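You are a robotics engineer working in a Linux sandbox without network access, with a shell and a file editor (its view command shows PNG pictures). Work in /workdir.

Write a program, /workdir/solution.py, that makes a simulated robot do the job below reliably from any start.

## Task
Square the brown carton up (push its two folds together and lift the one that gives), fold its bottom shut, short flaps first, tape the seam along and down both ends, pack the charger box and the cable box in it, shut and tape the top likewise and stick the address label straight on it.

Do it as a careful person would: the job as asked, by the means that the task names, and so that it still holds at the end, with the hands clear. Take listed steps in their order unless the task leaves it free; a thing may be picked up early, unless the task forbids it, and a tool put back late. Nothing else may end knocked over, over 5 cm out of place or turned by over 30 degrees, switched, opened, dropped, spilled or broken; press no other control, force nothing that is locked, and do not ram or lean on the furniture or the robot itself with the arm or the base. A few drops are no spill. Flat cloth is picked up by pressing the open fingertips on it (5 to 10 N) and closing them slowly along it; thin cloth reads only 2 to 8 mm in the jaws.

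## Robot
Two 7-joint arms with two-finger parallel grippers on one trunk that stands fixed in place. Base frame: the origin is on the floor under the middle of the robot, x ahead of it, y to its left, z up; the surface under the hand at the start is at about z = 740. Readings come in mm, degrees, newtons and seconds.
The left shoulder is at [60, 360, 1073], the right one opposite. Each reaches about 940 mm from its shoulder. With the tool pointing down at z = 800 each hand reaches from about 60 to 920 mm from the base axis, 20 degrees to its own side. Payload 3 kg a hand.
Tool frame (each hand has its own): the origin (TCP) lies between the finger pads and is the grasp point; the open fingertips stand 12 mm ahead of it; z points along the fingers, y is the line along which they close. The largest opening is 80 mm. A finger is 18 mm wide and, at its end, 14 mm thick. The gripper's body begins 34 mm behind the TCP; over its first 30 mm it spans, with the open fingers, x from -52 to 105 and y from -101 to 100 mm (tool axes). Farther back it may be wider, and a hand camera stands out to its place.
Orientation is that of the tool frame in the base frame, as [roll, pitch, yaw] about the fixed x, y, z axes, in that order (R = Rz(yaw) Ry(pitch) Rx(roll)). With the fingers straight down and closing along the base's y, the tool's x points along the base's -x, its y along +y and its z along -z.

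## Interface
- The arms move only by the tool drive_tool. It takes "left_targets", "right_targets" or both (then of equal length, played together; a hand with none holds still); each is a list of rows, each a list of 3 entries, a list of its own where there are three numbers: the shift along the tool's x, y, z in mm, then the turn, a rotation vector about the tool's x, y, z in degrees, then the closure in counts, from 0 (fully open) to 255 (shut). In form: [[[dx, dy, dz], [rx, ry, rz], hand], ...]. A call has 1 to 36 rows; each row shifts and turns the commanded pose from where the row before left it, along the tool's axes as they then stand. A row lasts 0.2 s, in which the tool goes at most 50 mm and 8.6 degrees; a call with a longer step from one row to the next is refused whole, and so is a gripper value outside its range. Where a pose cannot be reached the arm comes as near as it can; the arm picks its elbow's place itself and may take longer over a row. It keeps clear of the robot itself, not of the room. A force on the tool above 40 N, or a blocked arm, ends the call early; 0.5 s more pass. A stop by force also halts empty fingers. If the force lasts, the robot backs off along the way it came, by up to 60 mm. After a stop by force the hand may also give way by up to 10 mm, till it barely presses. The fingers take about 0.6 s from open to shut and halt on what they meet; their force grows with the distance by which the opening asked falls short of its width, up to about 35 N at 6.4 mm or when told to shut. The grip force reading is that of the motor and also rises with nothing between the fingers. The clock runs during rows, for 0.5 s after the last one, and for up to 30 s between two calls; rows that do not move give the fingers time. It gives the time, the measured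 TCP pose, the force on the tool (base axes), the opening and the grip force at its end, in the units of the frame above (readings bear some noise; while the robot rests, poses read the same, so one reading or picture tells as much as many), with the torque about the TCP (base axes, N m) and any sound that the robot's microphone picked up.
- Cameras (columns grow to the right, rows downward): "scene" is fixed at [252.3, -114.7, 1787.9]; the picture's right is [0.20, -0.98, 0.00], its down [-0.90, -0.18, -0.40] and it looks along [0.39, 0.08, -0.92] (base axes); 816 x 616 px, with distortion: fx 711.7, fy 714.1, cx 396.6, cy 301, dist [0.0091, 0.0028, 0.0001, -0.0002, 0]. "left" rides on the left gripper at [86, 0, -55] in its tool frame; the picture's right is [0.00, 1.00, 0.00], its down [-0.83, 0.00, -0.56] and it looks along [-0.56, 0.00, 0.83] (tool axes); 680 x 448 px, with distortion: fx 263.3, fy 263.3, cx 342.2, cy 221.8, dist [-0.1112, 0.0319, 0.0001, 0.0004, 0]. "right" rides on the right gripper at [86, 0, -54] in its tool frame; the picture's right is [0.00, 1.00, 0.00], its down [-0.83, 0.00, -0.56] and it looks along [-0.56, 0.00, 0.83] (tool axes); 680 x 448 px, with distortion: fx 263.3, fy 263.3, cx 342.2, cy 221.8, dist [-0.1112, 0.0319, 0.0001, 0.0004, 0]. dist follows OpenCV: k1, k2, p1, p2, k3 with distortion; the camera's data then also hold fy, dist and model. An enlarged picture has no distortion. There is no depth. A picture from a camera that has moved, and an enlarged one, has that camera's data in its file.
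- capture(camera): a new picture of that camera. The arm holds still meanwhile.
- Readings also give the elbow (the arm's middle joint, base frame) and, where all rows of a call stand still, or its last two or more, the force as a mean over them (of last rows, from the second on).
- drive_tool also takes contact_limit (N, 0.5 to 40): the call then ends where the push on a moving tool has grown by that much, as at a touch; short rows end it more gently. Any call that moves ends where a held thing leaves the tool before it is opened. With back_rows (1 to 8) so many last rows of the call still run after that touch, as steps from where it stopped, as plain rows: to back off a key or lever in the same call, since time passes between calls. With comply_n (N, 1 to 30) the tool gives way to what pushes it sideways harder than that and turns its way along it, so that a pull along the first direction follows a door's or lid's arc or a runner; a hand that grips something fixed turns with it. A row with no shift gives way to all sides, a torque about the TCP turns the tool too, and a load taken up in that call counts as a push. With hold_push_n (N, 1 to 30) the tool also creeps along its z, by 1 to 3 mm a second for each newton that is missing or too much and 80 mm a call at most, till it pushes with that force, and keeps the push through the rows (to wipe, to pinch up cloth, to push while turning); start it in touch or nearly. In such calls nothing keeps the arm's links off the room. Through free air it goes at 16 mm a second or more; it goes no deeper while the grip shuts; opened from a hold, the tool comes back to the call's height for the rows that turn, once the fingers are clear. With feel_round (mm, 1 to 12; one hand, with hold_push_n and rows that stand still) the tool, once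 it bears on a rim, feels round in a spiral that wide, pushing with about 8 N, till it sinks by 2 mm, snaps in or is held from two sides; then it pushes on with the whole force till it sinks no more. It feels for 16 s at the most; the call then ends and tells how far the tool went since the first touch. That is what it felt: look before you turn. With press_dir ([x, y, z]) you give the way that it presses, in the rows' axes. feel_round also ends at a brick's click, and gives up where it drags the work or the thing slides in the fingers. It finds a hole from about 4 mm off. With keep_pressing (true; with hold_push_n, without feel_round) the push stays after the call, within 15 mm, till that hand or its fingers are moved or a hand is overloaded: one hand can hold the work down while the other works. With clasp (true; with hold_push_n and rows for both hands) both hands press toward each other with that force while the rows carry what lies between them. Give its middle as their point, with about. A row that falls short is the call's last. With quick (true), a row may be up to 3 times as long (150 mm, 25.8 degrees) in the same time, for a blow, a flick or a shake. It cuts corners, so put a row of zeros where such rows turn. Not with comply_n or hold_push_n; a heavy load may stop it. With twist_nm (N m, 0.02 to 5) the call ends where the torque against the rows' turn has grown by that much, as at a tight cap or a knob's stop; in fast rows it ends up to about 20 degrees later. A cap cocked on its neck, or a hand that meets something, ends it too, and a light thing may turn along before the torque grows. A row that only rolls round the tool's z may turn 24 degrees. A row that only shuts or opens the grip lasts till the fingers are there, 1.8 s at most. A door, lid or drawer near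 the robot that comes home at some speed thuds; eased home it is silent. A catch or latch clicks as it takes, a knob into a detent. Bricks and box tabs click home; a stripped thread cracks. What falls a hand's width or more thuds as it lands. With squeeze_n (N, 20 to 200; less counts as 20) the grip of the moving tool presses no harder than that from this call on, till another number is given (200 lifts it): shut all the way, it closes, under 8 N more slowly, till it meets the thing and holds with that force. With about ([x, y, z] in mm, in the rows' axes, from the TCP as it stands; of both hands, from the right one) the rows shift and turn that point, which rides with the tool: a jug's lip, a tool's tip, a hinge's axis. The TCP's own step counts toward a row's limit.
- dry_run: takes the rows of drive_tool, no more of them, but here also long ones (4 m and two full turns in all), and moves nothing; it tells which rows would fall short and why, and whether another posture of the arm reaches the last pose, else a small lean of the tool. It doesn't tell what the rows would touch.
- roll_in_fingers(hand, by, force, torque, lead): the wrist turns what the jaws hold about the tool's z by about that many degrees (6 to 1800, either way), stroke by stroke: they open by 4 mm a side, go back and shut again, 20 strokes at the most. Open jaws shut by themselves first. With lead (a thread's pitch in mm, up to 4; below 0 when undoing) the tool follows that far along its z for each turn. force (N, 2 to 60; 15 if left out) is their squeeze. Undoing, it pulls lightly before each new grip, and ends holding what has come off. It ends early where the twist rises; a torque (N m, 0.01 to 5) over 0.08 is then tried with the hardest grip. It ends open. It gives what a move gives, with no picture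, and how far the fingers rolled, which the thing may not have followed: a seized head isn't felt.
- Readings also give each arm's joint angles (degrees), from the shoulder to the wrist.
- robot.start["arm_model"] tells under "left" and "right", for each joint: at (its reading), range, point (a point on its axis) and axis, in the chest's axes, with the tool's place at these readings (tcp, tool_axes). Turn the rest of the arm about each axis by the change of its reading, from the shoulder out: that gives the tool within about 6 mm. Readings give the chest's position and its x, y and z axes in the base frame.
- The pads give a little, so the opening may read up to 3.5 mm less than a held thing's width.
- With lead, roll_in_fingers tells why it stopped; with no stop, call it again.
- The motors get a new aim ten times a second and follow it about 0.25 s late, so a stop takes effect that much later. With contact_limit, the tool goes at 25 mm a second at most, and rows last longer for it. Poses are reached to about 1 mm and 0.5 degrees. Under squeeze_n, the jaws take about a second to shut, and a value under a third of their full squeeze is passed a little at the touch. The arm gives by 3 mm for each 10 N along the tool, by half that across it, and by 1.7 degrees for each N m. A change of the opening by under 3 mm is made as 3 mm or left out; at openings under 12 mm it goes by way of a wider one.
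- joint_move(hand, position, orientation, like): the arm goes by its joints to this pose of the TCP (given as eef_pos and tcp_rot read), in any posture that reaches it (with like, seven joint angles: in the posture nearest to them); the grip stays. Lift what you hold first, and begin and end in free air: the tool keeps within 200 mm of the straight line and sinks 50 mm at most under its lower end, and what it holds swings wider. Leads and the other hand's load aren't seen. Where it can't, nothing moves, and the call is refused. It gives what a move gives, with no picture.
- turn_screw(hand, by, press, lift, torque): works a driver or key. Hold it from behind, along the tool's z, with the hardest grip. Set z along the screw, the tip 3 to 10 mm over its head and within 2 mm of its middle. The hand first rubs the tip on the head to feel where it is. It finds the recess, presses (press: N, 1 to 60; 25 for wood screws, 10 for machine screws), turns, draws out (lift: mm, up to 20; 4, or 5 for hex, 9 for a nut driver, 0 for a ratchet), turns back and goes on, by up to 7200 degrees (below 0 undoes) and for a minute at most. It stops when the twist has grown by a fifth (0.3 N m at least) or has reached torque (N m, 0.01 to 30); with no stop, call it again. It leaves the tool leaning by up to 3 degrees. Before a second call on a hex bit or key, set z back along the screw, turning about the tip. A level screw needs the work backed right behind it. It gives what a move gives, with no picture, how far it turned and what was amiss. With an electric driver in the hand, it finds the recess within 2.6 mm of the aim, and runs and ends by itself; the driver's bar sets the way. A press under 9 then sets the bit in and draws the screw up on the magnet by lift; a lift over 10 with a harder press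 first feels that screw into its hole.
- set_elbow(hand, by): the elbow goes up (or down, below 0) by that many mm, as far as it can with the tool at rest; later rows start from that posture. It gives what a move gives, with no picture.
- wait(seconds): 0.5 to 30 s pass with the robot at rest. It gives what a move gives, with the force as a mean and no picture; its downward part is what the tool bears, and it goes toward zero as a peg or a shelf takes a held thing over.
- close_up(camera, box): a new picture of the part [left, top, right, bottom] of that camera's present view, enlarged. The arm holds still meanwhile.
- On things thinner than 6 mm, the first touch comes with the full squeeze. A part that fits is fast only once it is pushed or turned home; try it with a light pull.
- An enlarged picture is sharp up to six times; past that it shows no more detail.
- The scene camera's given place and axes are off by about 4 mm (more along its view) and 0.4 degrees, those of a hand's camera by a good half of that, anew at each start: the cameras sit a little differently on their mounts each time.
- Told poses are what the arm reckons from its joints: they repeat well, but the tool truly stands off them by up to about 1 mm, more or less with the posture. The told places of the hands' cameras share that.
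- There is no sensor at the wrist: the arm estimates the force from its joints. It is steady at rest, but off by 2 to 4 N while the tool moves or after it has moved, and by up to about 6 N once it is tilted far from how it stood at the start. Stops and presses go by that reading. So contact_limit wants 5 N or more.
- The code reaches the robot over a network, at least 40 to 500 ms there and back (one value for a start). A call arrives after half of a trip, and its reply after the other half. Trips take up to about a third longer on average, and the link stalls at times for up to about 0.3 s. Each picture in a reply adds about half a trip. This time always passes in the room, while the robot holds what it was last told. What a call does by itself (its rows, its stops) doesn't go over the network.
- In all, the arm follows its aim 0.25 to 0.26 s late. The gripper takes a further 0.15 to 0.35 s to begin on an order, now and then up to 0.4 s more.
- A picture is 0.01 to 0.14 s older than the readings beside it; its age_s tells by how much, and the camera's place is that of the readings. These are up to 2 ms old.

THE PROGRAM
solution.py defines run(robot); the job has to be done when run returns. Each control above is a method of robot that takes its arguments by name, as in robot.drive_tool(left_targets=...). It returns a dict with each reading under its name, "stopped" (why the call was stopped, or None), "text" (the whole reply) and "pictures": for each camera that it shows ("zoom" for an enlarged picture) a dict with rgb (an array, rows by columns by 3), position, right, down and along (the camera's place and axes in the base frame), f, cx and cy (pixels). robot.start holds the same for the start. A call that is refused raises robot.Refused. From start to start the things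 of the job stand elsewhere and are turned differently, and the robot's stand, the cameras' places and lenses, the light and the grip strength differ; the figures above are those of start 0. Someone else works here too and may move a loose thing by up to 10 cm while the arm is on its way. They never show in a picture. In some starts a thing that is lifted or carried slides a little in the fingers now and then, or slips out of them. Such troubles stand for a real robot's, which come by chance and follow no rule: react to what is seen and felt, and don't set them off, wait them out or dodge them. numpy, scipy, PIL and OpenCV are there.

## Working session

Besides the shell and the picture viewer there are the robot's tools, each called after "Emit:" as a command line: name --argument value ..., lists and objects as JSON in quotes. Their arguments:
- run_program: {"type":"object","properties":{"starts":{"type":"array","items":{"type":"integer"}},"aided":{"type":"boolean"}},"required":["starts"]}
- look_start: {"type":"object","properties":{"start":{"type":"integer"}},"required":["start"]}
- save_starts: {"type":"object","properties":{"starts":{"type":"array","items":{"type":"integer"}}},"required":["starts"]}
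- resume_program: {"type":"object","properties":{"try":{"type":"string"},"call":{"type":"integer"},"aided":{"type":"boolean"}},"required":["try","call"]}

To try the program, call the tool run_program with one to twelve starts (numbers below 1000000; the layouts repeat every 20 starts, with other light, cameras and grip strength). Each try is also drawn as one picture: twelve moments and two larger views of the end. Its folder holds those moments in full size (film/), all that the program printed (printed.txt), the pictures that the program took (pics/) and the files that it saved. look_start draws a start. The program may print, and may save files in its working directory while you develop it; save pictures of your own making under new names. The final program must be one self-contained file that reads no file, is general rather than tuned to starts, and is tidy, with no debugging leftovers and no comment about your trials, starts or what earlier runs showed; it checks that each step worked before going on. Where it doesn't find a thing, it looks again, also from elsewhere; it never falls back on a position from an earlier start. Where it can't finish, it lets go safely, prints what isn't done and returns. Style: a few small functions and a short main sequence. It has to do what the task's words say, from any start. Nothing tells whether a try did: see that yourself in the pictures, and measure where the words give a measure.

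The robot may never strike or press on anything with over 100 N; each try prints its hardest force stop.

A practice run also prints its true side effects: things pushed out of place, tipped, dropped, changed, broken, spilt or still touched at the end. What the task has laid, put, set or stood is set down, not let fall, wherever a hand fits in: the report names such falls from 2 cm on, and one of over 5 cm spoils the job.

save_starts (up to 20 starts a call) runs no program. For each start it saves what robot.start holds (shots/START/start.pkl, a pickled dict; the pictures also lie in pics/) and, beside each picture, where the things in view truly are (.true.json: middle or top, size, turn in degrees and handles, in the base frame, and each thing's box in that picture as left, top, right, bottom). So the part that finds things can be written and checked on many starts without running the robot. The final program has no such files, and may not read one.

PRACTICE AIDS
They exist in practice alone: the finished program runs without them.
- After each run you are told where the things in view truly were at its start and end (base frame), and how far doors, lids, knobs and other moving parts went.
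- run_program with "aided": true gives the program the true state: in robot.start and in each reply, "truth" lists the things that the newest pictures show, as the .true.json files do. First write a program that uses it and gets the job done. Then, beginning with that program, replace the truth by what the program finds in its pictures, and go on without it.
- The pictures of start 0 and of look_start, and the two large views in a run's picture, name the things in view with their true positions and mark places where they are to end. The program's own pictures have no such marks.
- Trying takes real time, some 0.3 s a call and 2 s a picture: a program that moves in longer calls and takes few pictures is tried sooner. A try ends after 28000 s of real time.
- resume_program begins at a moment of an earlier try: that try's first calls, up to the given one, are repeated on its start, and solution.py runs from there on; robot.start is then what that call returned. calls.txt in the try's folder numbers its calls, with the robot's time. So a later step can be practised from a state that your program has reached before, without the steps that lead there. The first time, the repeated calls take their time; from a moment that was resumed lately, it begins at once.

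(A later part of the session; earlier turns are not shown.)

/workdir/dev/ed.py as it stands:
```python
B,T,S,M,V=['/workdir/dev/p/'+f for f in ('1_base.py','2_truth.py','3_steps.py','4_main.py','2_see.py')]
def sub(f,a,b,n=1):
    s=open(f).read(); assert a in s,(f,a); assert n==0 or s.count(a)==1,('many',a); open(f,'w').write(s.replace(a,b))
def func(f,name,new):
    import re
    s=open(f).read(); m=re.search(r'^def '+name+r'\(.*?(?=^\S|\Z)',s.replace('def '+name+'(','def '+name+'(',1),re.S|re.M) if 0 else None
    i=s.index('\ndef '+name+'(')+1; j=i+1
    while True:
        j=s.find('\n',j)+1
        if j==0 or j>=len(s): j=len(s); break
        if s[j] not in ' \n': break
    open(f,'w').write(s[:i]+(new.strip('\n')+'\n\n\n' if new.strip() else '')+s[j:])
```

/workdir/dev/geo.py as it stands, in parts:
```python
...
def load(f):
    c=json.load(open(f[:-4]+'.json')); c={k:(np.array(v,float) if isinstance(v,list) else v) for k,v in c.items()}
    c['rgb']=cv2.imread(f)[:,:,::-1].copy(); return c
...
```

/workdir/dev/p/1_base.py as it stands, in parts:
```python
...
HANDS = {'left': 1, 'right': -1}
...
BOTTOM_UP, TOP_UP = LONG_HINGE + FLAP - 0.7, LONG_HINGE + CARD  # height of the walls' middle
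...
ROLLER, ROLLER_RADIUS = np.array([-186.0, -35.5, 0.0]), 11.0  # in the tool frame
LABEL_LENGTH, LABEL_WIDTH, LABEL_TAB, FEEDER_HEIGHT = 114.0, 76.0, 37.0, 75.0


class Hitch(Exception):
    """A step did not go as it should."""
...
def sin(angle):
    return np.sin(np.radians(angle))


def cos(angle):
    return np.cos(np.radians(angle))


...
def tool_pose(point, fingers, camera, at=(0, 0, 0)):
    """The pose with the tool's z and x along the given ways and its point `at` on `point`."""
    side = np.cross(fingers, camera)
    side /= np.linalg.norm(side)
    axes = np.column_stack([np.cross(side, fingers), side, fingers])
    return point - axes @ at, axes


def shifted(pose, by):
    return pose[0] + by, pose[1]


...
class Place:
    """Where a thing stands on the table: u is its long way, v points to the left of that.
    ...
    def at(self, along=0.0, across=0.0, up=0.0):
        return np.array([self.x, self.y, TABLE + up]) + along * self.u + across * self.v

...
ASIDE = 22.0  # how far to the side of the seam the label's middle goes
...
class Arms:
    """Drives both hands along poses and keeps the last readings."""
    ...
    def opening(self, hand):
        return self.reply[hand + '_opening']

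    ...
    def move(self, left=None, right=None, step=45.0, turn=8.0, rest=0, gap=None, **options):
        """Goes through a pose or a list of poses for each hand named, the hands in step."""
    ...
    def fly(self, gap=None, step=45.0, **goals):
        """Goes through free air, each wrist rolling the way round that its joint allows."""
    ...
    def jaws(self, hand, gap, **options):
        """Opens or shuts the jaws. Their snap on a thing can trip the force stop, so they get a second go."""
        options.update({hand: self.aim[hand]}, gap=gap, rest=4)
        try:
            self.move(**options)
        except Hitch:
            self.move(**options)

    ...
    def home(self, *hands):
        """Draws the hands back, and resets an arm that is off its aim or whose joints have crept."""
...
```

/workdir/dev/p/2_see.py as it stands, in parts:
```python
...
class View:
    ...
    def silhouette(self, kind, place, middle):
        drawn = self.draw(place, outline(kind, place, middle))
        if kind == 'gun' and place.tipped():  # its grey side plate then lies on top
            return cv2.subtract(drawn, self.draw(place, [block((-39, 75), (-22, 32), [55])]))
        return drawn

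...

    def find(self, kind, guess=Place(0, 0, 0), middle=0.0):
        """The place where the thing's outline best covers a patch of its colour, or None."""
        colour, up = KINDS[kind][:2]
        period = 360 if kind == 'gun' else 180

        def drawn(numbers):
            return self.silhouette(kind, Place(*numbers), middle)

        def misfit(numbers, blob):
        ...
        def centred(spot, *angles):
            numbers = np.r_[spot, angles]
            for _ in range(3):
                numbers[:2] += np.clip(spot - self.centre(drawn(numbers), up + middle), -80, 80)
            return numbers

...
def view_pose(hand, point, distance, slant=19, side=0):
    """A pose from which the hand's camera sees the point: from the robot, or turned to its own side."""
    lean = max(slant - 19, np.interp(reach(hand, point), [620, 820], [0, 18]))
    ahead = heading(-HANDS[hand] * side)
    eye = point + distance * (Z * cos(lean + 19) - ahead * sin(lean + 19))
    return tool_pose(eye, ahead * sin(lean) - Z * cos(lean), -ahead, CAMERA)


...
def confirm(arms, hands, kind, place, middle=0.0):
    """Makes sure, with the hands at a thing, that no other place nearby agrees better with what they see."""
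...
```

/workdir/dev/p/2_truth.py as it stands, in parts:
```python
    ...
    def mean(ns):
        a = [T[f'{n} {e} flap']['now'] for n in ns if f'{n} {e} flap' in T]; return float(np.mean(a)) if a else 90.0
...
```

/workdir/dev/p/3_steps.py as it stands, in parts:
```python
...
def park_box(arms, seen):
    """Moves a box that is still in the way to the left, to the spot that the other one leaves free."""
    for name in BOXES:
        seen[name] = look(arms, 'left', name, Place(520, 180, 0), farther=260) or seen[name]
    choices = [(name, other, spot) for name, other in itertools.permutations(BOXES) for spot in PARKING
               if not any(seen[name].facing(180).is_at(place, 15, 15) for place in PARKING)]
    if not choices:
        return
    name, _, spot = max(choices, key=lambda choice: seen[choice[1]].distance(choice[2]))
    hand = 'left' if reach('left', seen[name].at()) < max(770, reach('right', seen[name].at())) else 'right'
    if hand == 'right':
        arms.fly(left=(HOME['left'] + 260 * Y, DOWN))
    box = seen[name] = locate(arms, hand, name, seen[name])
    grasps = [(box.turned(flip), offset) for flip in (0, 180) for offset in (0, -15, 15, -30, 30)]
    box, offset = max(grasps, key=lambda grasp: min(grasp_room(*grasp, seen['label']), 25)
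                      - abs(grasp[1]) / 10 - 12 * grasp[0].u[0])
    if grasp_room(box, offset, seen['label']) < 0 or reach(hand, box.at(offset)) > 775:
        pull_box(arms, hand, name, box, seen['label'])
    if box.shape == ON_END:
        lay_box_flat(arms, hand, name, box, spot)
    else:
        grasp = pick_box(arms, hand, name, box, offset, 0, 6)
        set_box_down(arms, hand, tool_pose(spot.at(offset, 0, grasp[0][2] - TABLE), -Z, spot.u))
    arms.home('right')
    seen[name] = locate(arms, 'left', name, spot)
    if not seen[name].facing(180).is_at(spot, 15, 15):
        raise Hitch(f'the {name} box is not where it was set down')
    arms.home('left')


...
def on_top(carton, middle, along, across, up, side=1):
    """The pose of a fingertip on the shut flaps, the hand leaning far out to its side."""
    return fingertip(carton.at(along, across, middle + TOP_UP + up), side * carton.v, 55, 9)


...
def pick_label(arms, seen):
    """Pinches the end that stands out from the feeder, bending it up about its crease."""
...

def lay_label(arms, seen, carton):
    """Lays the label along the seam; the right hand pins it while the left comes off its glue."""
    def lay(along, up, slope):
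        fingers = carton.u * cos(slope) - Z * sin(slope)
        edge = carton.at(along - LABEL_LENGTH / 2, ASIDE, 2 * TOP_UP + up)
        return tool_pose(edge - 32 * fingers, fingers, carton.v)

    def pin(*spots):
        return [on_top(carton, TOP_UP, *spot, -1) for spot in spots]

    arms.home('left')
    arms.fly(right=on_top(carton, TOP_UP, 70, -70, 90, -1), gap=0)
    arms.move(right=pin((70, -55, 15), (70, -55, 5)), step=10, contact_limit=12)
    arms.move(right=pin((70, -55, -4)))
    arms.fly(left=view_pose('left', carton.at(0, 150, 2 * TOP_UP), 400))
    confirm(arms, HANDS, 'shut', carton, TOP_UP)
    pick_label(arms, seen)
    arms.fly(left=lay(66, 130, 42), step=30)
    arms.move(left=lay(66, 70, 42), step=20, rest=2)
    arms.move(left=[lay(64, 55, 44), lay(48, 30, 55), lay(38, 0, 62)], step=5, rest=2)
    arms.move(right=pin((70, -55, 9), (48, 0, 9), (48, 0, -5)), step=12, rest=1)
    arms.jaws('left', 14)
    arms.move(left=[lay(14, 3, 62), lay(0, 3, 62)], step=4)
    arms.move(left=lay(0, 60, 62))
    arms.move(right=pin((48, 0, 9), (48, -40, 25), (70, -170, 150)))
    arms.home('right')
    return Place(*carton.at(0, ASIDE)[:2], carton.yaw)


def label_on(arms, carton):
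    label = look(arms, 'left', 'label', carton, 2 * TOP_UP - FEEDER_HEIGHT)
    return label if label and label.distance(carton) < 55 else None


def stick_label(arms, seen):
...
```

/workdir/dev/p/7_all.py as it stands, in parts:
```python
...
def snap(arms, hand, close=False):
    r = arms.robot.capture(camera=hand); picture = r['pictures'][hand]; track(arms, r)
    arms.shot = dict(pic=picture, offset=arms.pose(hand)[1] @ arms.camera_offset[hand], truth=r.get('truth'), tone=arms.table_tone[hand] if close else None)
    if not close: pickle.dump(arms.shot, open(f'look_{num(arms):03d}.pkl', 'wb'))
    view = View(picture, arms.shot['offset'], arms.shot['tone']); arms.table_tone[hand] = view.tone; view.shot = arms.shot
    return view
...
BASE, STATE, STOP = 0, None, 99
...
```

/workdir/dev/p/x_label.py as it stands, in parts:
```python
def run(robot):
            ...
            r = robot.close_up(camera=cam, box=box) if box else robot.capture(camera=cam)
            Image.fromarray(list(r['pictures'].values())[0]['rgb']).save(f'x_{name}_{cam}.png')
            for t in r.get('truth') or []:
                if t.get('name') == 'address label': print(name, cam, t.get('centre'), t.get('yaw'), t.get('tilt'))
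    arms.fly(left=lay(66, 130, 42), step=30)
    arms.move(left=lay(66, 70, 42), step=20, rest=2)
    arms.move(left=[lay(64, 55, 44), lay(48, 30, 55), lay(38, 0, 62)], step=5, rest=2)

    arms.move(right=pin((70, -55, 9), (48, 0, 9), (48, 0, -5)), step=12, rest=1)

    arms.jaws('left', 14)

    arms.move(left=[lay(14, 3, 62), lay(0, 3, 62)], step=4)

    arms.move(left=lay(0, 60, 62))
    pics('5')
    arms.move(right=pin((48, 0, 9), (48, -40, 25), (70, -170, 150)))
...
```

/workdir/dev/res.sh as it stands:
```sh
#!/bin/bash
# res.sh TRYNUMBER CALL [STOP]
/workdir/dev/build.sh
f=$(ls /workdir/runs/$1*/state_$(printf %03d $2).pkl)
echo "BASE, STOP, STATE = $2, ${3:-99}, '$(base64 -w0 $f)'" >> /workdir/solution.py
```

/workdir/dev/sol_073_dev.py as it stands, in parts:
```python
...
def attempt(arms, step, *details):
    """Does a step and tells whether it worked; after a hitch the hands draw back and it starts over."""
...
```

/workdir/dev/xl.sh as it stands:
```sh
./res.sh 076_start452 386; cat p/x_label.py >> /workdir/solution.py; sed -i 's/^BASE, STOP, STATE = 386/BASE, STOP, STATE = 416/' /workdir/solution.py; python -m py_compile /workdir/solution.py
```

Emit:
resume_program --try "076_start452" --call 416 --aided true

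```text
start 452: the program ran to its end; ended at 924 s after 10 calls; force stops 0; side effects: none; picture: runs/078_start452/film.png
truly, at the start (base frame, mm): brown carton middle [549.0, -236.0, 742.0], turned 140.0 degrees; charger box middle [635.0, -15.0, 758.0], turned -5.0 degrees; brown carton inside top [577.0, -202.0, 813.0], turned 140.0 degrees; cable box middle [591.0, 129.0, 753.0], turned 128.0 degrees; address label middle [798.0, 36.0, 815.0], turned -90.0 degrees; brown carton left top flap middle [519.0, -319.0, 748.0], turned to 0.0 degrees (shut 90.0, open 0.0); brown carton left wall middle [572.0, -255.0, 748.0], turned to 2.0 degrees (shut 90.0, open 0.0); brown carton front top flap middle [493.0, -302.0, 742.0], turned to 0.0 degrees (shut 90.0, open 0.0); brown carton left bottom flap middle [625.0, -192.0, 748.0], turned to 0.0 degrees (shut 90.0, open 0.0); brown carton back top flap middle [386.0, -212.0, 751.0], turned to 0.0 degrees (shut 90.0, open 0.0); brown carton back wall middle [441.0, -146.0, 751.0], turned to 178.0 degrees (shut 90.0, open 0.0); brown carton front bottom flap middle [604.0, -170.0, 742.0], turned to 0.0 degrees (shut 90.0, open 0.0); brown carton back bottom flap middle [497.0, -80.0, 751.0], turned to 0.0 degrees (shut 90.0, open 0.0); brown carton right bottom flap middle [471.0, -64.0, 744.0], turned to -0.0 degrees (shut 90.0, open 0.0); red tape gun middle [528.0, -566.0, 769.0], turned 17.0 degrees; label feeder middle [824.0, 36.0, 777.0], turned -90.0 degrees
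truly, at the end (base frame, mm): brown carton middle [495.0, -57.0, 792.0], turned -5.0 degrees; address label middle [502.0, -107.0, 845.0], turned -94.0 degrees; brown carton left top flap middle [425.0, -122.0, 839.0], turned to 90.0 degrees (shut 90.0, open 0.0); brown carton front top flap middle [492.0, -92.0, 843.0], turned to 90.3 degrees (shut 90.0, open 0.0); brown carton back top flap middle [489.0, -165.0, 843.0], turned to 90.3 degrees (shut 90.0, open 0.0); brown carton left wall middle [389.0, -120.0, 792.0], turned to 88.7 degrees (shut 90.0, open 0.0); brown carton right top flap middle [557.0, -135.0, 839.0], turned to 90.0 degrees (shut 90.0, open 0.0); brown carton back wall middle [486.0, -200.0, 792.0], turned to 91.3 degrees (shut 90.0, open 0.0); brown carton right wall middle [592.0, -137.0, 792.0], turned to 88.7 degrees (shut 90.0, open 0.0); red tape gun middle [537.0, -562.0, 769.0], turned 17.0 degrees; leaflet middle [896.0, -295.0, 873.0], turned -101.0 degrees
truly, parts that move: brown carton left top flap turns from 90 (shut) to 0 (open) degrees: 0 at the start, 0 to 90 on the way, 90 at the end; brown carton left wall turns from 90 (shut) to 0 (open) degrees: 2 at the start, 2 to 88.7 on the way, 88.7 at the end; brown carton front top flap turns from 90 (shut) to 0 (open) degrees: 0 at the start, 0 to 90.3 on the way, 90.3 at the end; brown carton left bottom flap turns from 90 (shut) to 0 (open) degrees: 0 at the start, 0 to 0 on the way, 0 at the end; brown carton back top flap turns from 90 (shut) to 0 (open) degrees: 0 at the start, 0 to 90.3 on the way, 90.3 at the end; brown carton back wall turns from 90 (shut) to 0 (open) degrees: 178 at the start, 91.3 to 178 on the way, 91.3 at the end; brown carton front bottom flap turns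 from 90 (shut) to 0 (open) degrees: 0 at the start, 0 to 0 on the way, 0 at the end; brown carton back bottom flap turns from 90 (shut) to 0 (open) degrees: 0 at the start, 0 to 0 on the way, 0 at the end
5 left [502.0, -107.0, 845.0] -94.0 0
6 left [502.0, -107.0, 845.0] -94.0 0
```

```bash
cd /workdir/dev; cp -r p p_bak_076; python - <<'EOF'
import pickle
d=pickle.load(open('/workdir/runs/076_start452/look_410.pkl','rb')); print(d['found'])
c=pickle.load(open('/workdir/runs/076_start452/look_399.pkl','rb')); print(c['found'])
open('p/x_label.py','w').write(f'''

def run(robot):
    import base64
    arms = Arms(robot)
    first, seen, aim, gap, arms.camera_offset, extra = pickle.loads(base64.b64decode(STATE))
    arms.table_tone = extra['tone']
    carton = Place(*{[float(a) for a in c['found']]})
    label = Place(*{[float(a) for a in d['found']]})
    fingers = label.u * cos(50) - Z * sin(50)
    crease = label.at(LABEL_TAB - LABEL_LENGTH / 2, 0, FEEDER_HEIGHT + 1)
    grasp = tool_pose(crease - 32 * fingers, fingers, label.v)
    arms.aim['left'] = shifted(grasp, 170 * Z - 50 * label.u)
    arms.gap = {{'left': 0, 'right': 0}}
    def lay(along, up, slope):
        fingers = carton.u * cos(slope) - Z * sin(slope)
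        edge = carton.at(along - LABEL_LENGTH / 2, ASIDE, 2 * TOP_UP + up)
        return tool_pose(edge - 32 * fingers, fingers, carton.v)
    def pin(*spots):
        return [on_top(carton, TOP_UP, *spot, -1) for spot in spots]
    arms.aim['right'] = pin((70, -55, -4))[0]
    from PIL import Image
    def pics(name):
        view = snap(arms, 'left', close=True)
        Image.fromarray(arms.shot['pic']['rgb']).save(f'x_{{name}}.png')
        drawn = view.silhouette('label', Place(*carton.at(11, ASIDE)[:2], carton.yaw), 2 * TOP_UP - FEEDER_HEIGHT) > 127
        print(name, view.masks['dull white'][drawn].mean(), [(t.get('centre'), t.get('yaw'), t.get('tilt')) for t in arms.shot['truth'] or [] if t.get('name') == 'address label'])
        return view.masks['dull white'][drawn].mean()
    for n in range(3):
        arms.fly(left=lay(66, 130, 42), step=30)
        arms.move(left=lay(66, 70, 42), step=20, rest=2)
        arms.move(left=[lay(64, 55, 44), lay(48, 30, 55), lay(38, 0, 62)], step=5, rest=2)
        if n: pics(f'{{n}}a')
        arms.move(right=pin((70, -55, 9), (48, 0, 9), (48, 0, -5 if n or PIN else 8)), step=12, rest=1)
        arms.jaws('left', 14)
        arms.move(left=[lay(14, 3, 62), lay(0, 3, 62)], step=4)
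        pics(f'{{n}}b')
        arms.move(left=lay(0, 130, 62))
        arms.move(right=pin((48, 0, 9), (70, -55, 9)))
        if pics(f'{{n}}c') > 0.3: break
        arms.jaws('left', 0)
        print('opening', arms.opening('left'))
PIN = True
''')
EOF
bash xl.sh; grep -h "pick_label:12" ../runs/07[56]_start*/log.txt | grep -v "o80\|o79" | sed 's/.* o\([0-9.]*\) g.*/\1/' | sort | uniq -c
```

```text
(np.float64(797.4924954516334), np.float64(35.942805448412464), np.float64(0.06014874247030377))
(np.float64(491.65671773336817), np.float64(-128.62300280132803), np.float64(-4.3719553386596886))
1459 /workdir/solution.py
      2 0.0
      1 0.1
      1 0.2
      6 0.3
      8 0.4
      2 0.5
      1 0.7
      1 0.8
      2 1.3
      8 HITCH ['stick_label:1322', 'lay_label:1298', 'pick_label:1269'] nothing of the kind "label" is to be seen
```

Emit:
resume_program --try "076_start452" --call 416 --aided true

```text
start 452: the program ran to its end; ended at 924 s after 10 calls; force stops 0; side effects: none; picture: runs/079_start452/film.png
truly, at the start (base frame, mm): brown carton middle [549.0, -236.0, 742.0], turned 140.0 degrees; charger box middle [635.0, -15.0, 758.0], turned -5.0 degrees; brown carton inside top [577.0, -202.0, 813.0], turned 140.0 degrees; cable box middle [591.0, 129.0, 753.0], turned 128.0 degrees; address label middle [798.0, 36.0, 815.0], turned -90.0 degrees; brown carton left top flap middle [519.0, -319.0, 748.0], turned to 0.0 degrees (shut 90.0, open 0.0); brown carton left wall middle [572.0, -255.0, 748.0], turned to 2.0 degrees (shut 90.0, open 0.0); brown carton front top flap middle [493.0, -302.0, 742.0], turned to 0.0 degrees (shut 90.0, open 0.0); brown carton left bottom flap middle [625.0, -192.0, 748.0],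 turned to 0.0 degrees (shut 90.0, open 0.0); brown carton back top flap middle [386.0, -212.0, 751.0], turned to 0.0 degrees (shut 90.0, open 0.0); brown carton back wall middle [441.0, -146.0, 751.0], turned to 178.0 degrees (shut 90.0, open 0.0); brown carton front bottom flap middle [604.0, -170.0, 742.0], turned to 0.0 degrees (shut 90.0, open 0.0); brown carton back bottom flap middle [497.0, -80.0, 751.0], turned to 0.0 degrees (shut 90.0, open 0.0); brown carton right bottom flap middle [471.0, -64.0, 744.0], turned to -0.0 degrees (shut 90.0, open 0.0); red tape gun middle [528.0, -566.0, 769.0], turned 17.0 degrees; label feeder middle [824.0, 36.0, 777.0], turned -90.0 degrees
truly, at the end (base frame, mm): brown carton middle [494.0, -57.0, 792.0], turned -5.0 degrees; address label middle [501.0, -108.0, 845.0], turned -94.0 degrees; brown carton right top flap middle [556.0, -135.0, 839.0], turned to 90.0 degrees (shut 90.0, open 0.0); brown carton back top flap middle [488.0, -165.0, 843.0], turned to 90.3 degrees (shut 90.0, open 0.0); brown carton right wall middle [591.0, -137.0, 792.0], turned to 88.7 degrees (shut 90.0, open 0.0); brown carton back wall middle [485.0, -200.0, 792.0], turned to 91.3 degrees (shut 90.0, open 0.0); brown carton front top flap middle [491.0, -92.0, 843.0], turned to 90.3 degrees (shut 90.0, open 0.0); brown carton left top flap middle [424.0, -123.0, 839.0], turned to 90.0 degrees (shut 90.0, open 0.0); brown carton left wall middle [388.0, -121.0, 792.0], turned to 88.7 degrees (shut 90.0, open 0.0); leaflet middle [896.0, -295.0, 873.0], turned -101.0 degrees; label feeder middle [824.0, 35.0, 777.0], turned -90.0 degrees; red tape gun middle [537.0, -562.0, 769.0], turned 17.0 degrees
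truly, parts that move: brown carton left top flap turns from 90 (shut) to 0 (open) degrees: 0 at the start, 0 to 90 on the way, 90 at the end; brown carton left wall turns from 90 (shut) to 0 (open) degrees: 2 at the start, 2 to 88.7 on the way, 88.7 at the end; brown carton front top flap turns from 90 (shut) to 0 (open) degrees: 0 at the start, 0 to 90.3 on the way, 90.3 at the end; brown carton left bottom flap turns from 90 (shut) to 0 (open) degrees: 0 at the start, 0 to 0 on the way, 0 at the end; brown carton back top flap turns from 90 (shut) to 0 (open) degrees: 0 at the start, 0 to 90.3 on the way, 90.3 at the end; brown carton back wall turns from 90 (shut) to 0 (open) degrees: 178 at the start, 91.3 to 178 on the way, 91.3 at the end; brown carton front bottom flap turns from 90 (shut) to 0 (open) degrees: 0 at the start, 0 to 0 on the way, 0 at the end; brown carton back bottom flap turns from 90 (shut) to 0 (open) degrees: 0 at the start, 0 to 0 on the way, 0 at the end
0b 0.9042827340778009 [([501.0, -108.0, 845.0], -94.0, 0)]
0c 0.9364051385497398 [([501.0, -108.0, 845.0], -94.0, 0)]
```

```bash
cd /workdir/dev; cat /workdir/runs/079_start452/log.txt | cut -c1-150; echo "PIN = False" >> /workdir/solution.py
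```

```text
#417 t907 run:1490 L[478,-106,999] F[2,1,4] T[0.0,0.6,0.2] o0.3 g44 q[28,12,25,123,-80,38,21]
   truth brown carton [496.0, -57.0, 792.0] -5.0 {'tilt': 90}
   truth address label [517.0, -109.0, 951.0] -94.0 {'tilt': 55}
   truth red tape gun [537.0, -562.0, 769.0] 17.0 {'tilt': 0}
#418 t908 run:1491 L[478,-106,939] F[2,1,4] T[-0.0,0.6,0.2] o0.3 g44 q[30,19,23,122,-89,39,30]
   truth address label [518.0, -109.0, 892.0] -94.0 {'tilt': 53}
#419 t912 run:1492 L[460,-105,881] F[2,6,13] T[-0.0,-0.0,0.2] o0.3 g44 q[24,25,27,121,-69,32,12]
   truth address label [510.0, -109.0, 861.0] -94.0 {'tilt': 1}
#420 t915 run:1494 R[540,-136,859] F[-2,-2,10] T[0.5,-0.2,-0.1] o0.0 g17 q[15,20,-2,133,88,52,-147]
#421 t918 run:1495 L[461,-105,882] F[1,1,0] T[-0.1,0.1,0.2] o14.3 g0 q[25,25,26,121,-70,32,13]
#422 t921 run:1496 L[421,-102,878] F[1,1,3] T[0.1,0.3,0.2] o14.3 g0 q[26,23,28,125,-68,32,15]
   truth address label [501.0, -108.0, 845.0] -94.0 {'tilt': 0}
#424 t922 run:1498 L[422,-102,1006] F[0,1,1] T[0.0,0.3,0.0] o14.3 g0 q[20,6,36,127,-43,37,-7]
#425 t923 run:1499 R[557,-193,869] F[1,2,1] T[0.2,-0.1,0.0] o0.0 g17 q[11,19,-6,132,81,57,-145]
```

Emit:
resume_program --try "076_start452" --call 416 --aided true

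```text
start 452: the program ran to its end; ended at 942 s after 22 calls; force stops 0; side effects: none; picture: runs/080_start452/film.png
truly, at the start (base frame, mm): brown carton middle [549.0, -236.0, 742.0], turned 140.0 degrees; charger box middle [635.0, -15.0, 758.0], turned -5.0 degrees; brown carton inside top [577.0, -202.0, 813.0], turned 140.0 degrees; cable box middle [591.0, 129.0, 753.0], turned 128.0 degrees; address label middle [798.0, 36.0, 815.0], turned -90.0 degrees; brown carton left top flap middle [519.0, -319.0, 748.0], turned to 0.0 degrees (shut 90.0, open 0.0); brown carton left wall middle [572.0, -255.0, 748.0], turned to 2.0 degrees (shut 90.0, open 0.0); brown carton front top flap middle [493.0, -302.0, 742.0], turned to 0.0 degrees (shut 90.0, open 0.0); brown carton left bottom flap middle [625.0, -192.0, 748.0], turned to 0.0 degrees (shut 90.0, open 0.0); brown carton back top flap middle [386.0, -212.0, 751.0], turned to 0.0 degrees (shut 90.0, open 0.0); brown carton back wall middle [441.0, -146.0, 751.0], turned to 178.0 degrees (shut 90.0, open 0.0); brown carton front bottom flap middle [604.0, -170.0, 742.0], turned to 0.0 degrees (shut 90.0, open 0.0); brown carton back bottom flap middle [497.0, -80.0, 751.0], turned to 0.0 degrees (shut 90.0, open 0.0); brown carton right bottom flap middle [471.0, -64.0, 744.0], turned to -0.0 degrees (shut 90.0, open 0.0); red tape gun middle [528.0, -566.0, 769.0], turned 17.0 degrees; label feeder middle [824.0, 36.0, 777.0], turned -90.0 degrees
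truly, at the end (base frame, mm): brown carton middle [490.0, -58.0, 792.0], turned -4.0 degrees; address label middle [501.0, -110.0, 845.0], turned -95.0 degrees; brown carton right top flap middle [552.0, -135.0, 839.0], turned to 90.0 degrees (shut 90.0, open 0.0); brown carton back top flap middle [485.0, -165.0, 843.0], turned to 90.2 degrees (shut 90.0, open 0.0); brown carton right wall middle [588.0, -137.0, 792.0], turned to 88.7 degrees (shut 90.0, open 0.0); brown carton back wall middle [482.0, -201.0, 792.0], turned to 91.3 degrees (shut 90.0, open 0.0); brown carton front top flap middle [487.0, -93.0, 843.0], turned to 90.3 degrees (shut 90.0, open 0.0); brown carton left top flap middle [420.0, -124.0, 839.0], turned to 90.0 degrees (shut 90.0, open 0.0); brown carton left wall middle [385.0, -122.0, 792.0], turned to 88.7 degrees (shut 90.0, open 0.0); leaflet middle [896.0, -295.0, 873.0], turned -101.0 degrees; label feeder middle [824.0, 35.0, 777.0], turned -90.0 degrees; red tape gun middle [537.0, -562.0, 769.0], turned 17.0 degrees
truly, parts that move: brown carton left top flap turns from 90 (shut) to 0 (open) degrees: 0 at the start, 0 to 90 on the way, 90 at the end; brown carton left wall turns from 90 (shut) to 0 (open) degrees: 2 at the start, 2 to 88.7 on the way, 88.7 at the end; brown carton front top flap turns from 90 (shut) to 0 (open) degrees: 0 at the start, 0 to 90.3 on the way, 90.3 at the end; brown carton left bottom flap turns from 90 (shut) to 0 (open) degrees: 0 at the start, 0 to 0 on the way, 0 at the end; brown carton back top flap turns from 90 (shut) to 0 (open) degrees: 0 at the start, 0 to 90.3 on the way, 90.2 at the end; brown carton back wall turns from 90 (shut) to 0 (open) degrees: 178 at the start, 91.3 to 178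 on the way, 91.3 at the end; brown carton front bottom flap turns from 90 (shut) to 0 (open) degrees: 0 at the start, 0 to 0 on the way, 0 at the end; brown carton back bottom flap turns from 90 (shut) to 0 (open) degrees: 0 at the start, 0 to 0 on the way, 0 at the end
0b 0.9201953390616308 [([474.0, -96.0, 865.0], -83.0, 11)]
0c 0.032271807434231546 [([439.0, -105.0, 946.0], -95.0, 68)]
opening 0.3
1a 0.510150593043401 [([509.0, -111.0, 861.0], -95.0, 0)]
1b 0.8981236542602277 [([501.0, -110.0, 845.0], -95.0, 0)]
1c 0.9238135773568844 [([501.0, -110.0, 845.0], -95.0, 0)]
```

```bash
cd /workdir/dev; python - <<'EOF'
from ed import *
func(S,'lay_label','''def lay_label(arms, seen, carton):
    """Lays the label along the seam; the right hand pins it while the left comes off its glue."""
    def lay(along, up, slope):
        fingers = carton.u * cos(slope) - Z * sin(slope)
        edge = carton.at(along - LABEL_LENGTH / 2, ASIDE, 2 * TOP_UP + up)
        return tool_pose(edge - 32 * fingers, fingers, carton.v)

    def pin(*spots):
        return [on_top(carton, TOP_UP, *spot, -1) for spot in spots]

    arms.home('left')
    arms.fly(right=on_top(carton, TOP_UP, 70, -70, 90, -1), gap=0)
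    arms.move(right=pin((70, -55, 15), (70, -55, 5)), step=10, contact_limit=12)
    arms.move(right=pin((70, -55, -4)))
    arms.fly(left=view_pose('left', carton.at(0, 150, 2 * TOP_UP), 400))
    confirm(arms, HANDS, 'shut', carton, TOP_UP)
    pick_label(arms, seen)
    label = Place(*carton.at(0, ASIDE)[:2], carton.yaw)
    for _ in range(3):
        arms.fly(left=lay(66, 130, 42), step=30)
        arms.move(left=lay(66, 70, 42), step=20, rest=2)
        arms.move(left=[lay(64, 55, 44), lay(48, 30, 55), lay(38, 0, 62)], step=5, rest=2)
        arms.move(right=pin((70, -55, 9), (48, 0, 9), (48, 0, -5)), step=12, rest=1)
        arms.jaws('left', 14)
        arms.move(left=[lay(14, 3, 62), lay(0, 3, 62)], step=4)
        arms.move(left=lay(0, 130, 62))
        arms.move(right=pin((48, 0, 9), (70, -55, 9)))
        if snap(arms, 'left', close=True).has_label(label):
            arms.move(right=pin((70, -170, 150)))
            arms.home('right')
            return label
        arms.jaws('left', 0)  # it has stayed on the finger
    raise Hitch('the label does not stay on the carton')
''')
sub(V,'''    def find(self, kind, guess''','''    def has_label(self, place):
        """Whether a good part of the label shows at this place on the shut carton."""
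        return self.masks['dull white'][self.silhouette('label', place, ABOVE_FEEDER) > 127].mean() > 0.3

    def find(self, kind, guess''')
sub(S,"carton, 2 * TOP_UP - FEEDER_HEIGHT)","carton, ABOVE_FEEDER)")
sub(B,"114.0, 76.0, 37.0, 75.0\n","114.0, 76.0, 37.0, 75.0\nABOVE_FEEDER = 2 * TOP_UP - FEEDER_HEIGHT  # how much higher the label lies on the shut carton\n")
import re
s=open('p/3_steps.py').read()
body=s[s.index('def lay_label'):s.index('def label_on')]
a=body.index("    arms.home('left')"); b=body.index("    label = Place")
body=body[:a]+body[b:]
body=body.replace("for _ in range(3)","for n in range(3)").replace("(48, 0, -5)","(48, 0, -5 if n or PIN else 8)")
x=open('p/x_label.py').read()
x=x[:x.index("    from PIL")]+'''    global slide_carton
    slide_carton = lambda *a: carton
    first, real = [1], label_on
    globals()['label_on'] = lambda *a: (first.pop() and None) if first else real(*a)
    seen = {}
    print(attempt(arms, stick_label, seen))
PIN = False
'''
open('p/x_label.py','w').write('\n\n'+body+x)
EOF
bash xl.sh; diff p_bak_076/2_see.py p/2_see.py; diff p_bak_076/3_steps.py p/3_steps.py | head -70
```

```text
1470 /workdir/solution.py
140a141,144
>     def has_label(self, place):
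>         """Whether a good part of the label shows at this place on the shut carton."""
>         return self.masks['dull white'][self.silhouette('label', place, ABOVE_FEEDER) > 127].mean() > 0.3
> 
692,701c692,707
<     arms.fly(left=lay(66, 130, 42), step=30)
<     arms.move(left=lay(66, 70, 42), step=20, rest=2)
<     arms.move(left=[lay(64, 55, 44), lay(48, 30, 55), lay(38, 0, 62)], step=5, rest=2)
<     arms.move(right=pin((70, -55, 9), (48, 0, 9), (48, 0, -5)), step=12, rest=1)
<     arms.jaws('left', 14)
<     arms.move(left=[lay(14, 3, 62), lay(0, 3, 62)], step=4)
<     arms.move(left=lay(0, 60, 62))
<     arms.move(right=pin((48, 0, 9), (48, -40, 25), (70, -170, 150)))
<     arms.home('right')
<     return Place(*carton.at(0, ASIDE)[:2], carton.yaw)
---
>     label = Place(*carton.at(0, ASIDE)[:2], carton.yaw)
>     for _ in range(3):
>         arms.fly(left=lay(66, 130, 42), step=30)
>         arms.move(left=lay(66, 70, 42), step=20, rest=2)
>         arms.move(left=[lay(64, 55, 44), lay(48, 30, 55), lay(38, 0, 62)], step=5, rest=2)
>         arms.move(right=pin((70, -55, 9), (48, 0, 9), (48, 0, -5)), step=12, rest=1)
>         arms.jaws('left', 14)
>         arms.move(left=[lay(14, 3, 62), lay(0, 3, 62)], step=4)
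>         arms.move(left=lay(0, 130, 62))
>         arms.move(right=pin((48, 0, 9), (70, -55, 9)))
>         if snap(arms, 'left', close=True).has_label(label):
>             arms.move(right=pin((70, -170, 150)))
>             arms.home('right')
>             return label
>         arms.jaws('left', 0)  # it has stayed on the finger
>     raise Hitch('the label does not stay on the carton')
705c711
<     label = look(arms, 'left', 'label', carton, 2 * TOP_UP - FEEDER_HEIGHT)
---
>     label = look(arms, 'left', 'label', carton, ABOVE_FEEDER)
```

Emit:
resume_program --try "076_start452" --call 416

```text
start 452: the program ran to its end; ended at 946 s after 19 calls; force stops 0; side effects: none; picture: runs/081_start452/film.png
truly, at the start (base frame, mm): brown carton middle [549.0, -236.0, 742.0], turned 140.0 degrees; charger box middle [635.0, -15.0, 758.0], turned -5.0 degrees; brown carton inside top [577.0, -202.0, 813.0], turned 140.0 degrees; cable box middle [591.0, 129.0, 753.0], turned 128.0 degrees; address label middle [798.0, 36.0, 815.0], turned -90.0 degrees; brown carton left top flap middle [519.0, -319.0, 748.0], turned to 0.0 degrees (shut 90.0, open 0.0); brown carton left wall middle [572.0, -255.0, 748.0], turned to 2.0 degrees (shut 90.0, open 0.0); brown carton front top flap middle [493.0, -302.0, 742.0], turned to 0.0 degrees (shut 90.0, open 0.0); brown carton left bottom flap middle [625.0, -192.0, 748.0], turned to 0.0 degrees (shut 90.0, open 0.0); brown carton back top flap middle [386.0, -212.0, 751.0], turned to 0.0 degrees (shut 90.0, open 0.0); brown carton back wall middle [441.0, -146.0, 751.0], turned to 178.0 degrees (shut 90.0, open 0.0); brown carton front bottom flap middle [604.0, -170.0, 742.0], turned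 to 0.0 degrees (shut 90.0, open 0.0); brown carton back bottom flap middle [497.0, -80.0, 751.0], turned to 0.0 degrees (shut 90.0, open 0.0); brown carton right bottom flap middle [471.0, -64.0, 744.0], turned to -0.0 degrees (shut 90.0, open 0.0); red tape gun middle [528.0, -566.0, 769.0], turned 17.0 degrees; label feeder middle [824.0, 36.0, 777.0], turned -90.0 degrees
truly, at the end (base frame, mm): brown carton middle [492.0, -57.0, 792.0], turned -5.0 degrees; address label middle [500.0, -109.0, 845.0], turned -94.0 degrees; brown carton back top flap middle [487.0, -165.0, 843.0], turned to 90.2 degrees (shut 90.0, open 0.0); brown carton back wall middle [484.0, -201.0, 792.0], turned to 91.3 degrees (shut 90.0, open 0.0); brown carton left top flap middle [422.0, -123.0, 839.0], turned to 90.0 degrees (shut 90.0, open 0.0); brown carton right top flap middle [554.0, -135.0, 839.0], turned to 90.0 degrees (shut 90.0, open 0.0); brown carton front top flap middle [489.0, -93.0, 843.0], turned to 90.3 degrees (shut 90.0, open 0.0); red tape gun middle [537.0, -562.0, 769.0], turned 17.0 degrees; brown carton left wall middle [387.0, -121.0, 792.0], turned to 88.7 degrees (shut 90.0, open 0.0); brown carton right wall middle [590.0, -137.0, 792.0], turned to 88.7 degrees (shut 90.0, open 0.0)
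truly, parts that move: brown carton left top flap turns from 90 (shut) to 0 (open) degrees: 0 at the start, 0 to 90 on the way, 90 at the end; brown carton left wall turns from 90 (shut) to 0 (open) degrees: 2 at the start, 2 to 88.7 on the way, 88.7 at the end; brown carton front top flap turns from 90 (shut) to 0 (open) degrees: 0 at the start, 0 to 90.3 on the way, 90.3 at the end; brown carton left bottom flap turns from 90 (shut) to 0 (open) degrees: 0 at the start, 0 to 0 on the way, 0 at the end; brown carton back top flap turns from 90 (shut) to 0 (open) degrees: 0 at the start, 0 to 90.3 on the way, 90.2 at the end; brown carton back wall turns from 90 (shut) to 0 (open) degrees: 178 at the start, 91.3 to 178 on the way, 91.3 at the end; brown carton front bottom flap turns from 90 (shut) to 0 (open) degrees: 0 at the start, 0 to 0 on the way, 0 at the end; brown carton back bottom flap turns from 90 (shut) to 0 (open) degrees: 0 at the start, 0 to 0 on the way, 0 at the end
True
```

```bash
cd /workdir/dev; cat /workdir/runs/081_start452/log.txt | cut -c1-150; cat /workdir/runs/081_start452/printed.txt
```

```text
#417 t907 lay_label:1486 L[478,-106,998] F[1,1,3] T[-0.0,0.5,0.3] o0.3 g44 q[28,12,25,123,-80,38,21]
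#418 t909 lay_label:1487 L[478,-106,938] F[2,2,3] T[-0.1,0.6,0.2] o0.3 g44 q[30,19,23,122,-89,39,30]
#419 t912 lay_label:1488 L[460,-105,881] F[2,5,14] T[0.1,0.0,0.3] o0.3 g44 q[24,26,27,121,-68,33,11]
#420 t915 lay_label:1489 R[540,-137,869] F[-2,-2,0] T[0.4,-0.2,-0.1] o0.0 g17 q[16,18,-2,134,87,52,-145]
#421 t918 lay_label:1490 L[460,-105,882] F[1,1,1] T[0.1,0.3,0.2] o14.3 g0 q[24,25,27,121,-69,32,12]
#422 t920 lay_label:1491 L[421,-102,878] F[1,1,2] T[0.0,0.3,0.1] o14.3 g0 q[26,22,28,125,-69,32,15]
#423 t922 lay_label:1492 L[421,-101,1006] F[0,0,0] T[0.0,0.2,0.2] o14.3 g0 q[20,6,35,127,-43,37,-7]
#424 t923 lay_label:1493 R[557,-193,870] F[0,-1,0] T[0.5,-0.2,0.1] o0.0 g17 q[11,19,-6,132,81,57,-145]
#426 t924 lay_label:1495 R[549,-309,1011] F[2,0,0] T[0.2,0.2,0.1] o0.0 g17 q[3,1,-14,134,60,70,-131]
#427 t928 lay_label:1496 R[430,-380,1119] F[1,-1,-2] T[0.2,-0.2,0.1] o0.0 g17 q[-14,-34,10,144,6,70,-8]
#428 t931 stick_label:1334 L[538,-111,899] F[-1,0,2] T[0.0,-0.2,0.1] o36.1 g0 q[24,35,24,98,-17,51,50]
#429 t938 stick_label:1335 L[449,-104,870] F[0,1,0] T[-0.0,-0.0,-0.1] o36.1 g0 q[25,28,26,115,-18,41,57]
#430 t940 stick_label:1336 L[448,-104,1009] F[0,-1,1] T[0.1,-0.1,0.1] o36.1 g0 q[22,15,30,111,-9,57,51]
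#431 t941 look:1424 L[432,-129,1155] F[-1,0,0] T[0.0,0.0,0.1] o36.1 g0 q[25,10,31,96,-8,74,58]
@432 t941 l shut 488,-129,-4 iou 0.95
#433 t943 look:1424 L[488,-130,1020] F[-1,0,1] T[0.2,-0.2,0.1] o36.1 g0 q[23,22,30,100,-15,60,58]
@434 t943 l label 500,-108,-4 iou 0.99
#435 t946 stick_label:1339 L[430,329,1120] F[0,0,2] T[0.2,0.0,-0.1] o36.1 g0 q[1,-34,3,144,2,70,3]
True
```

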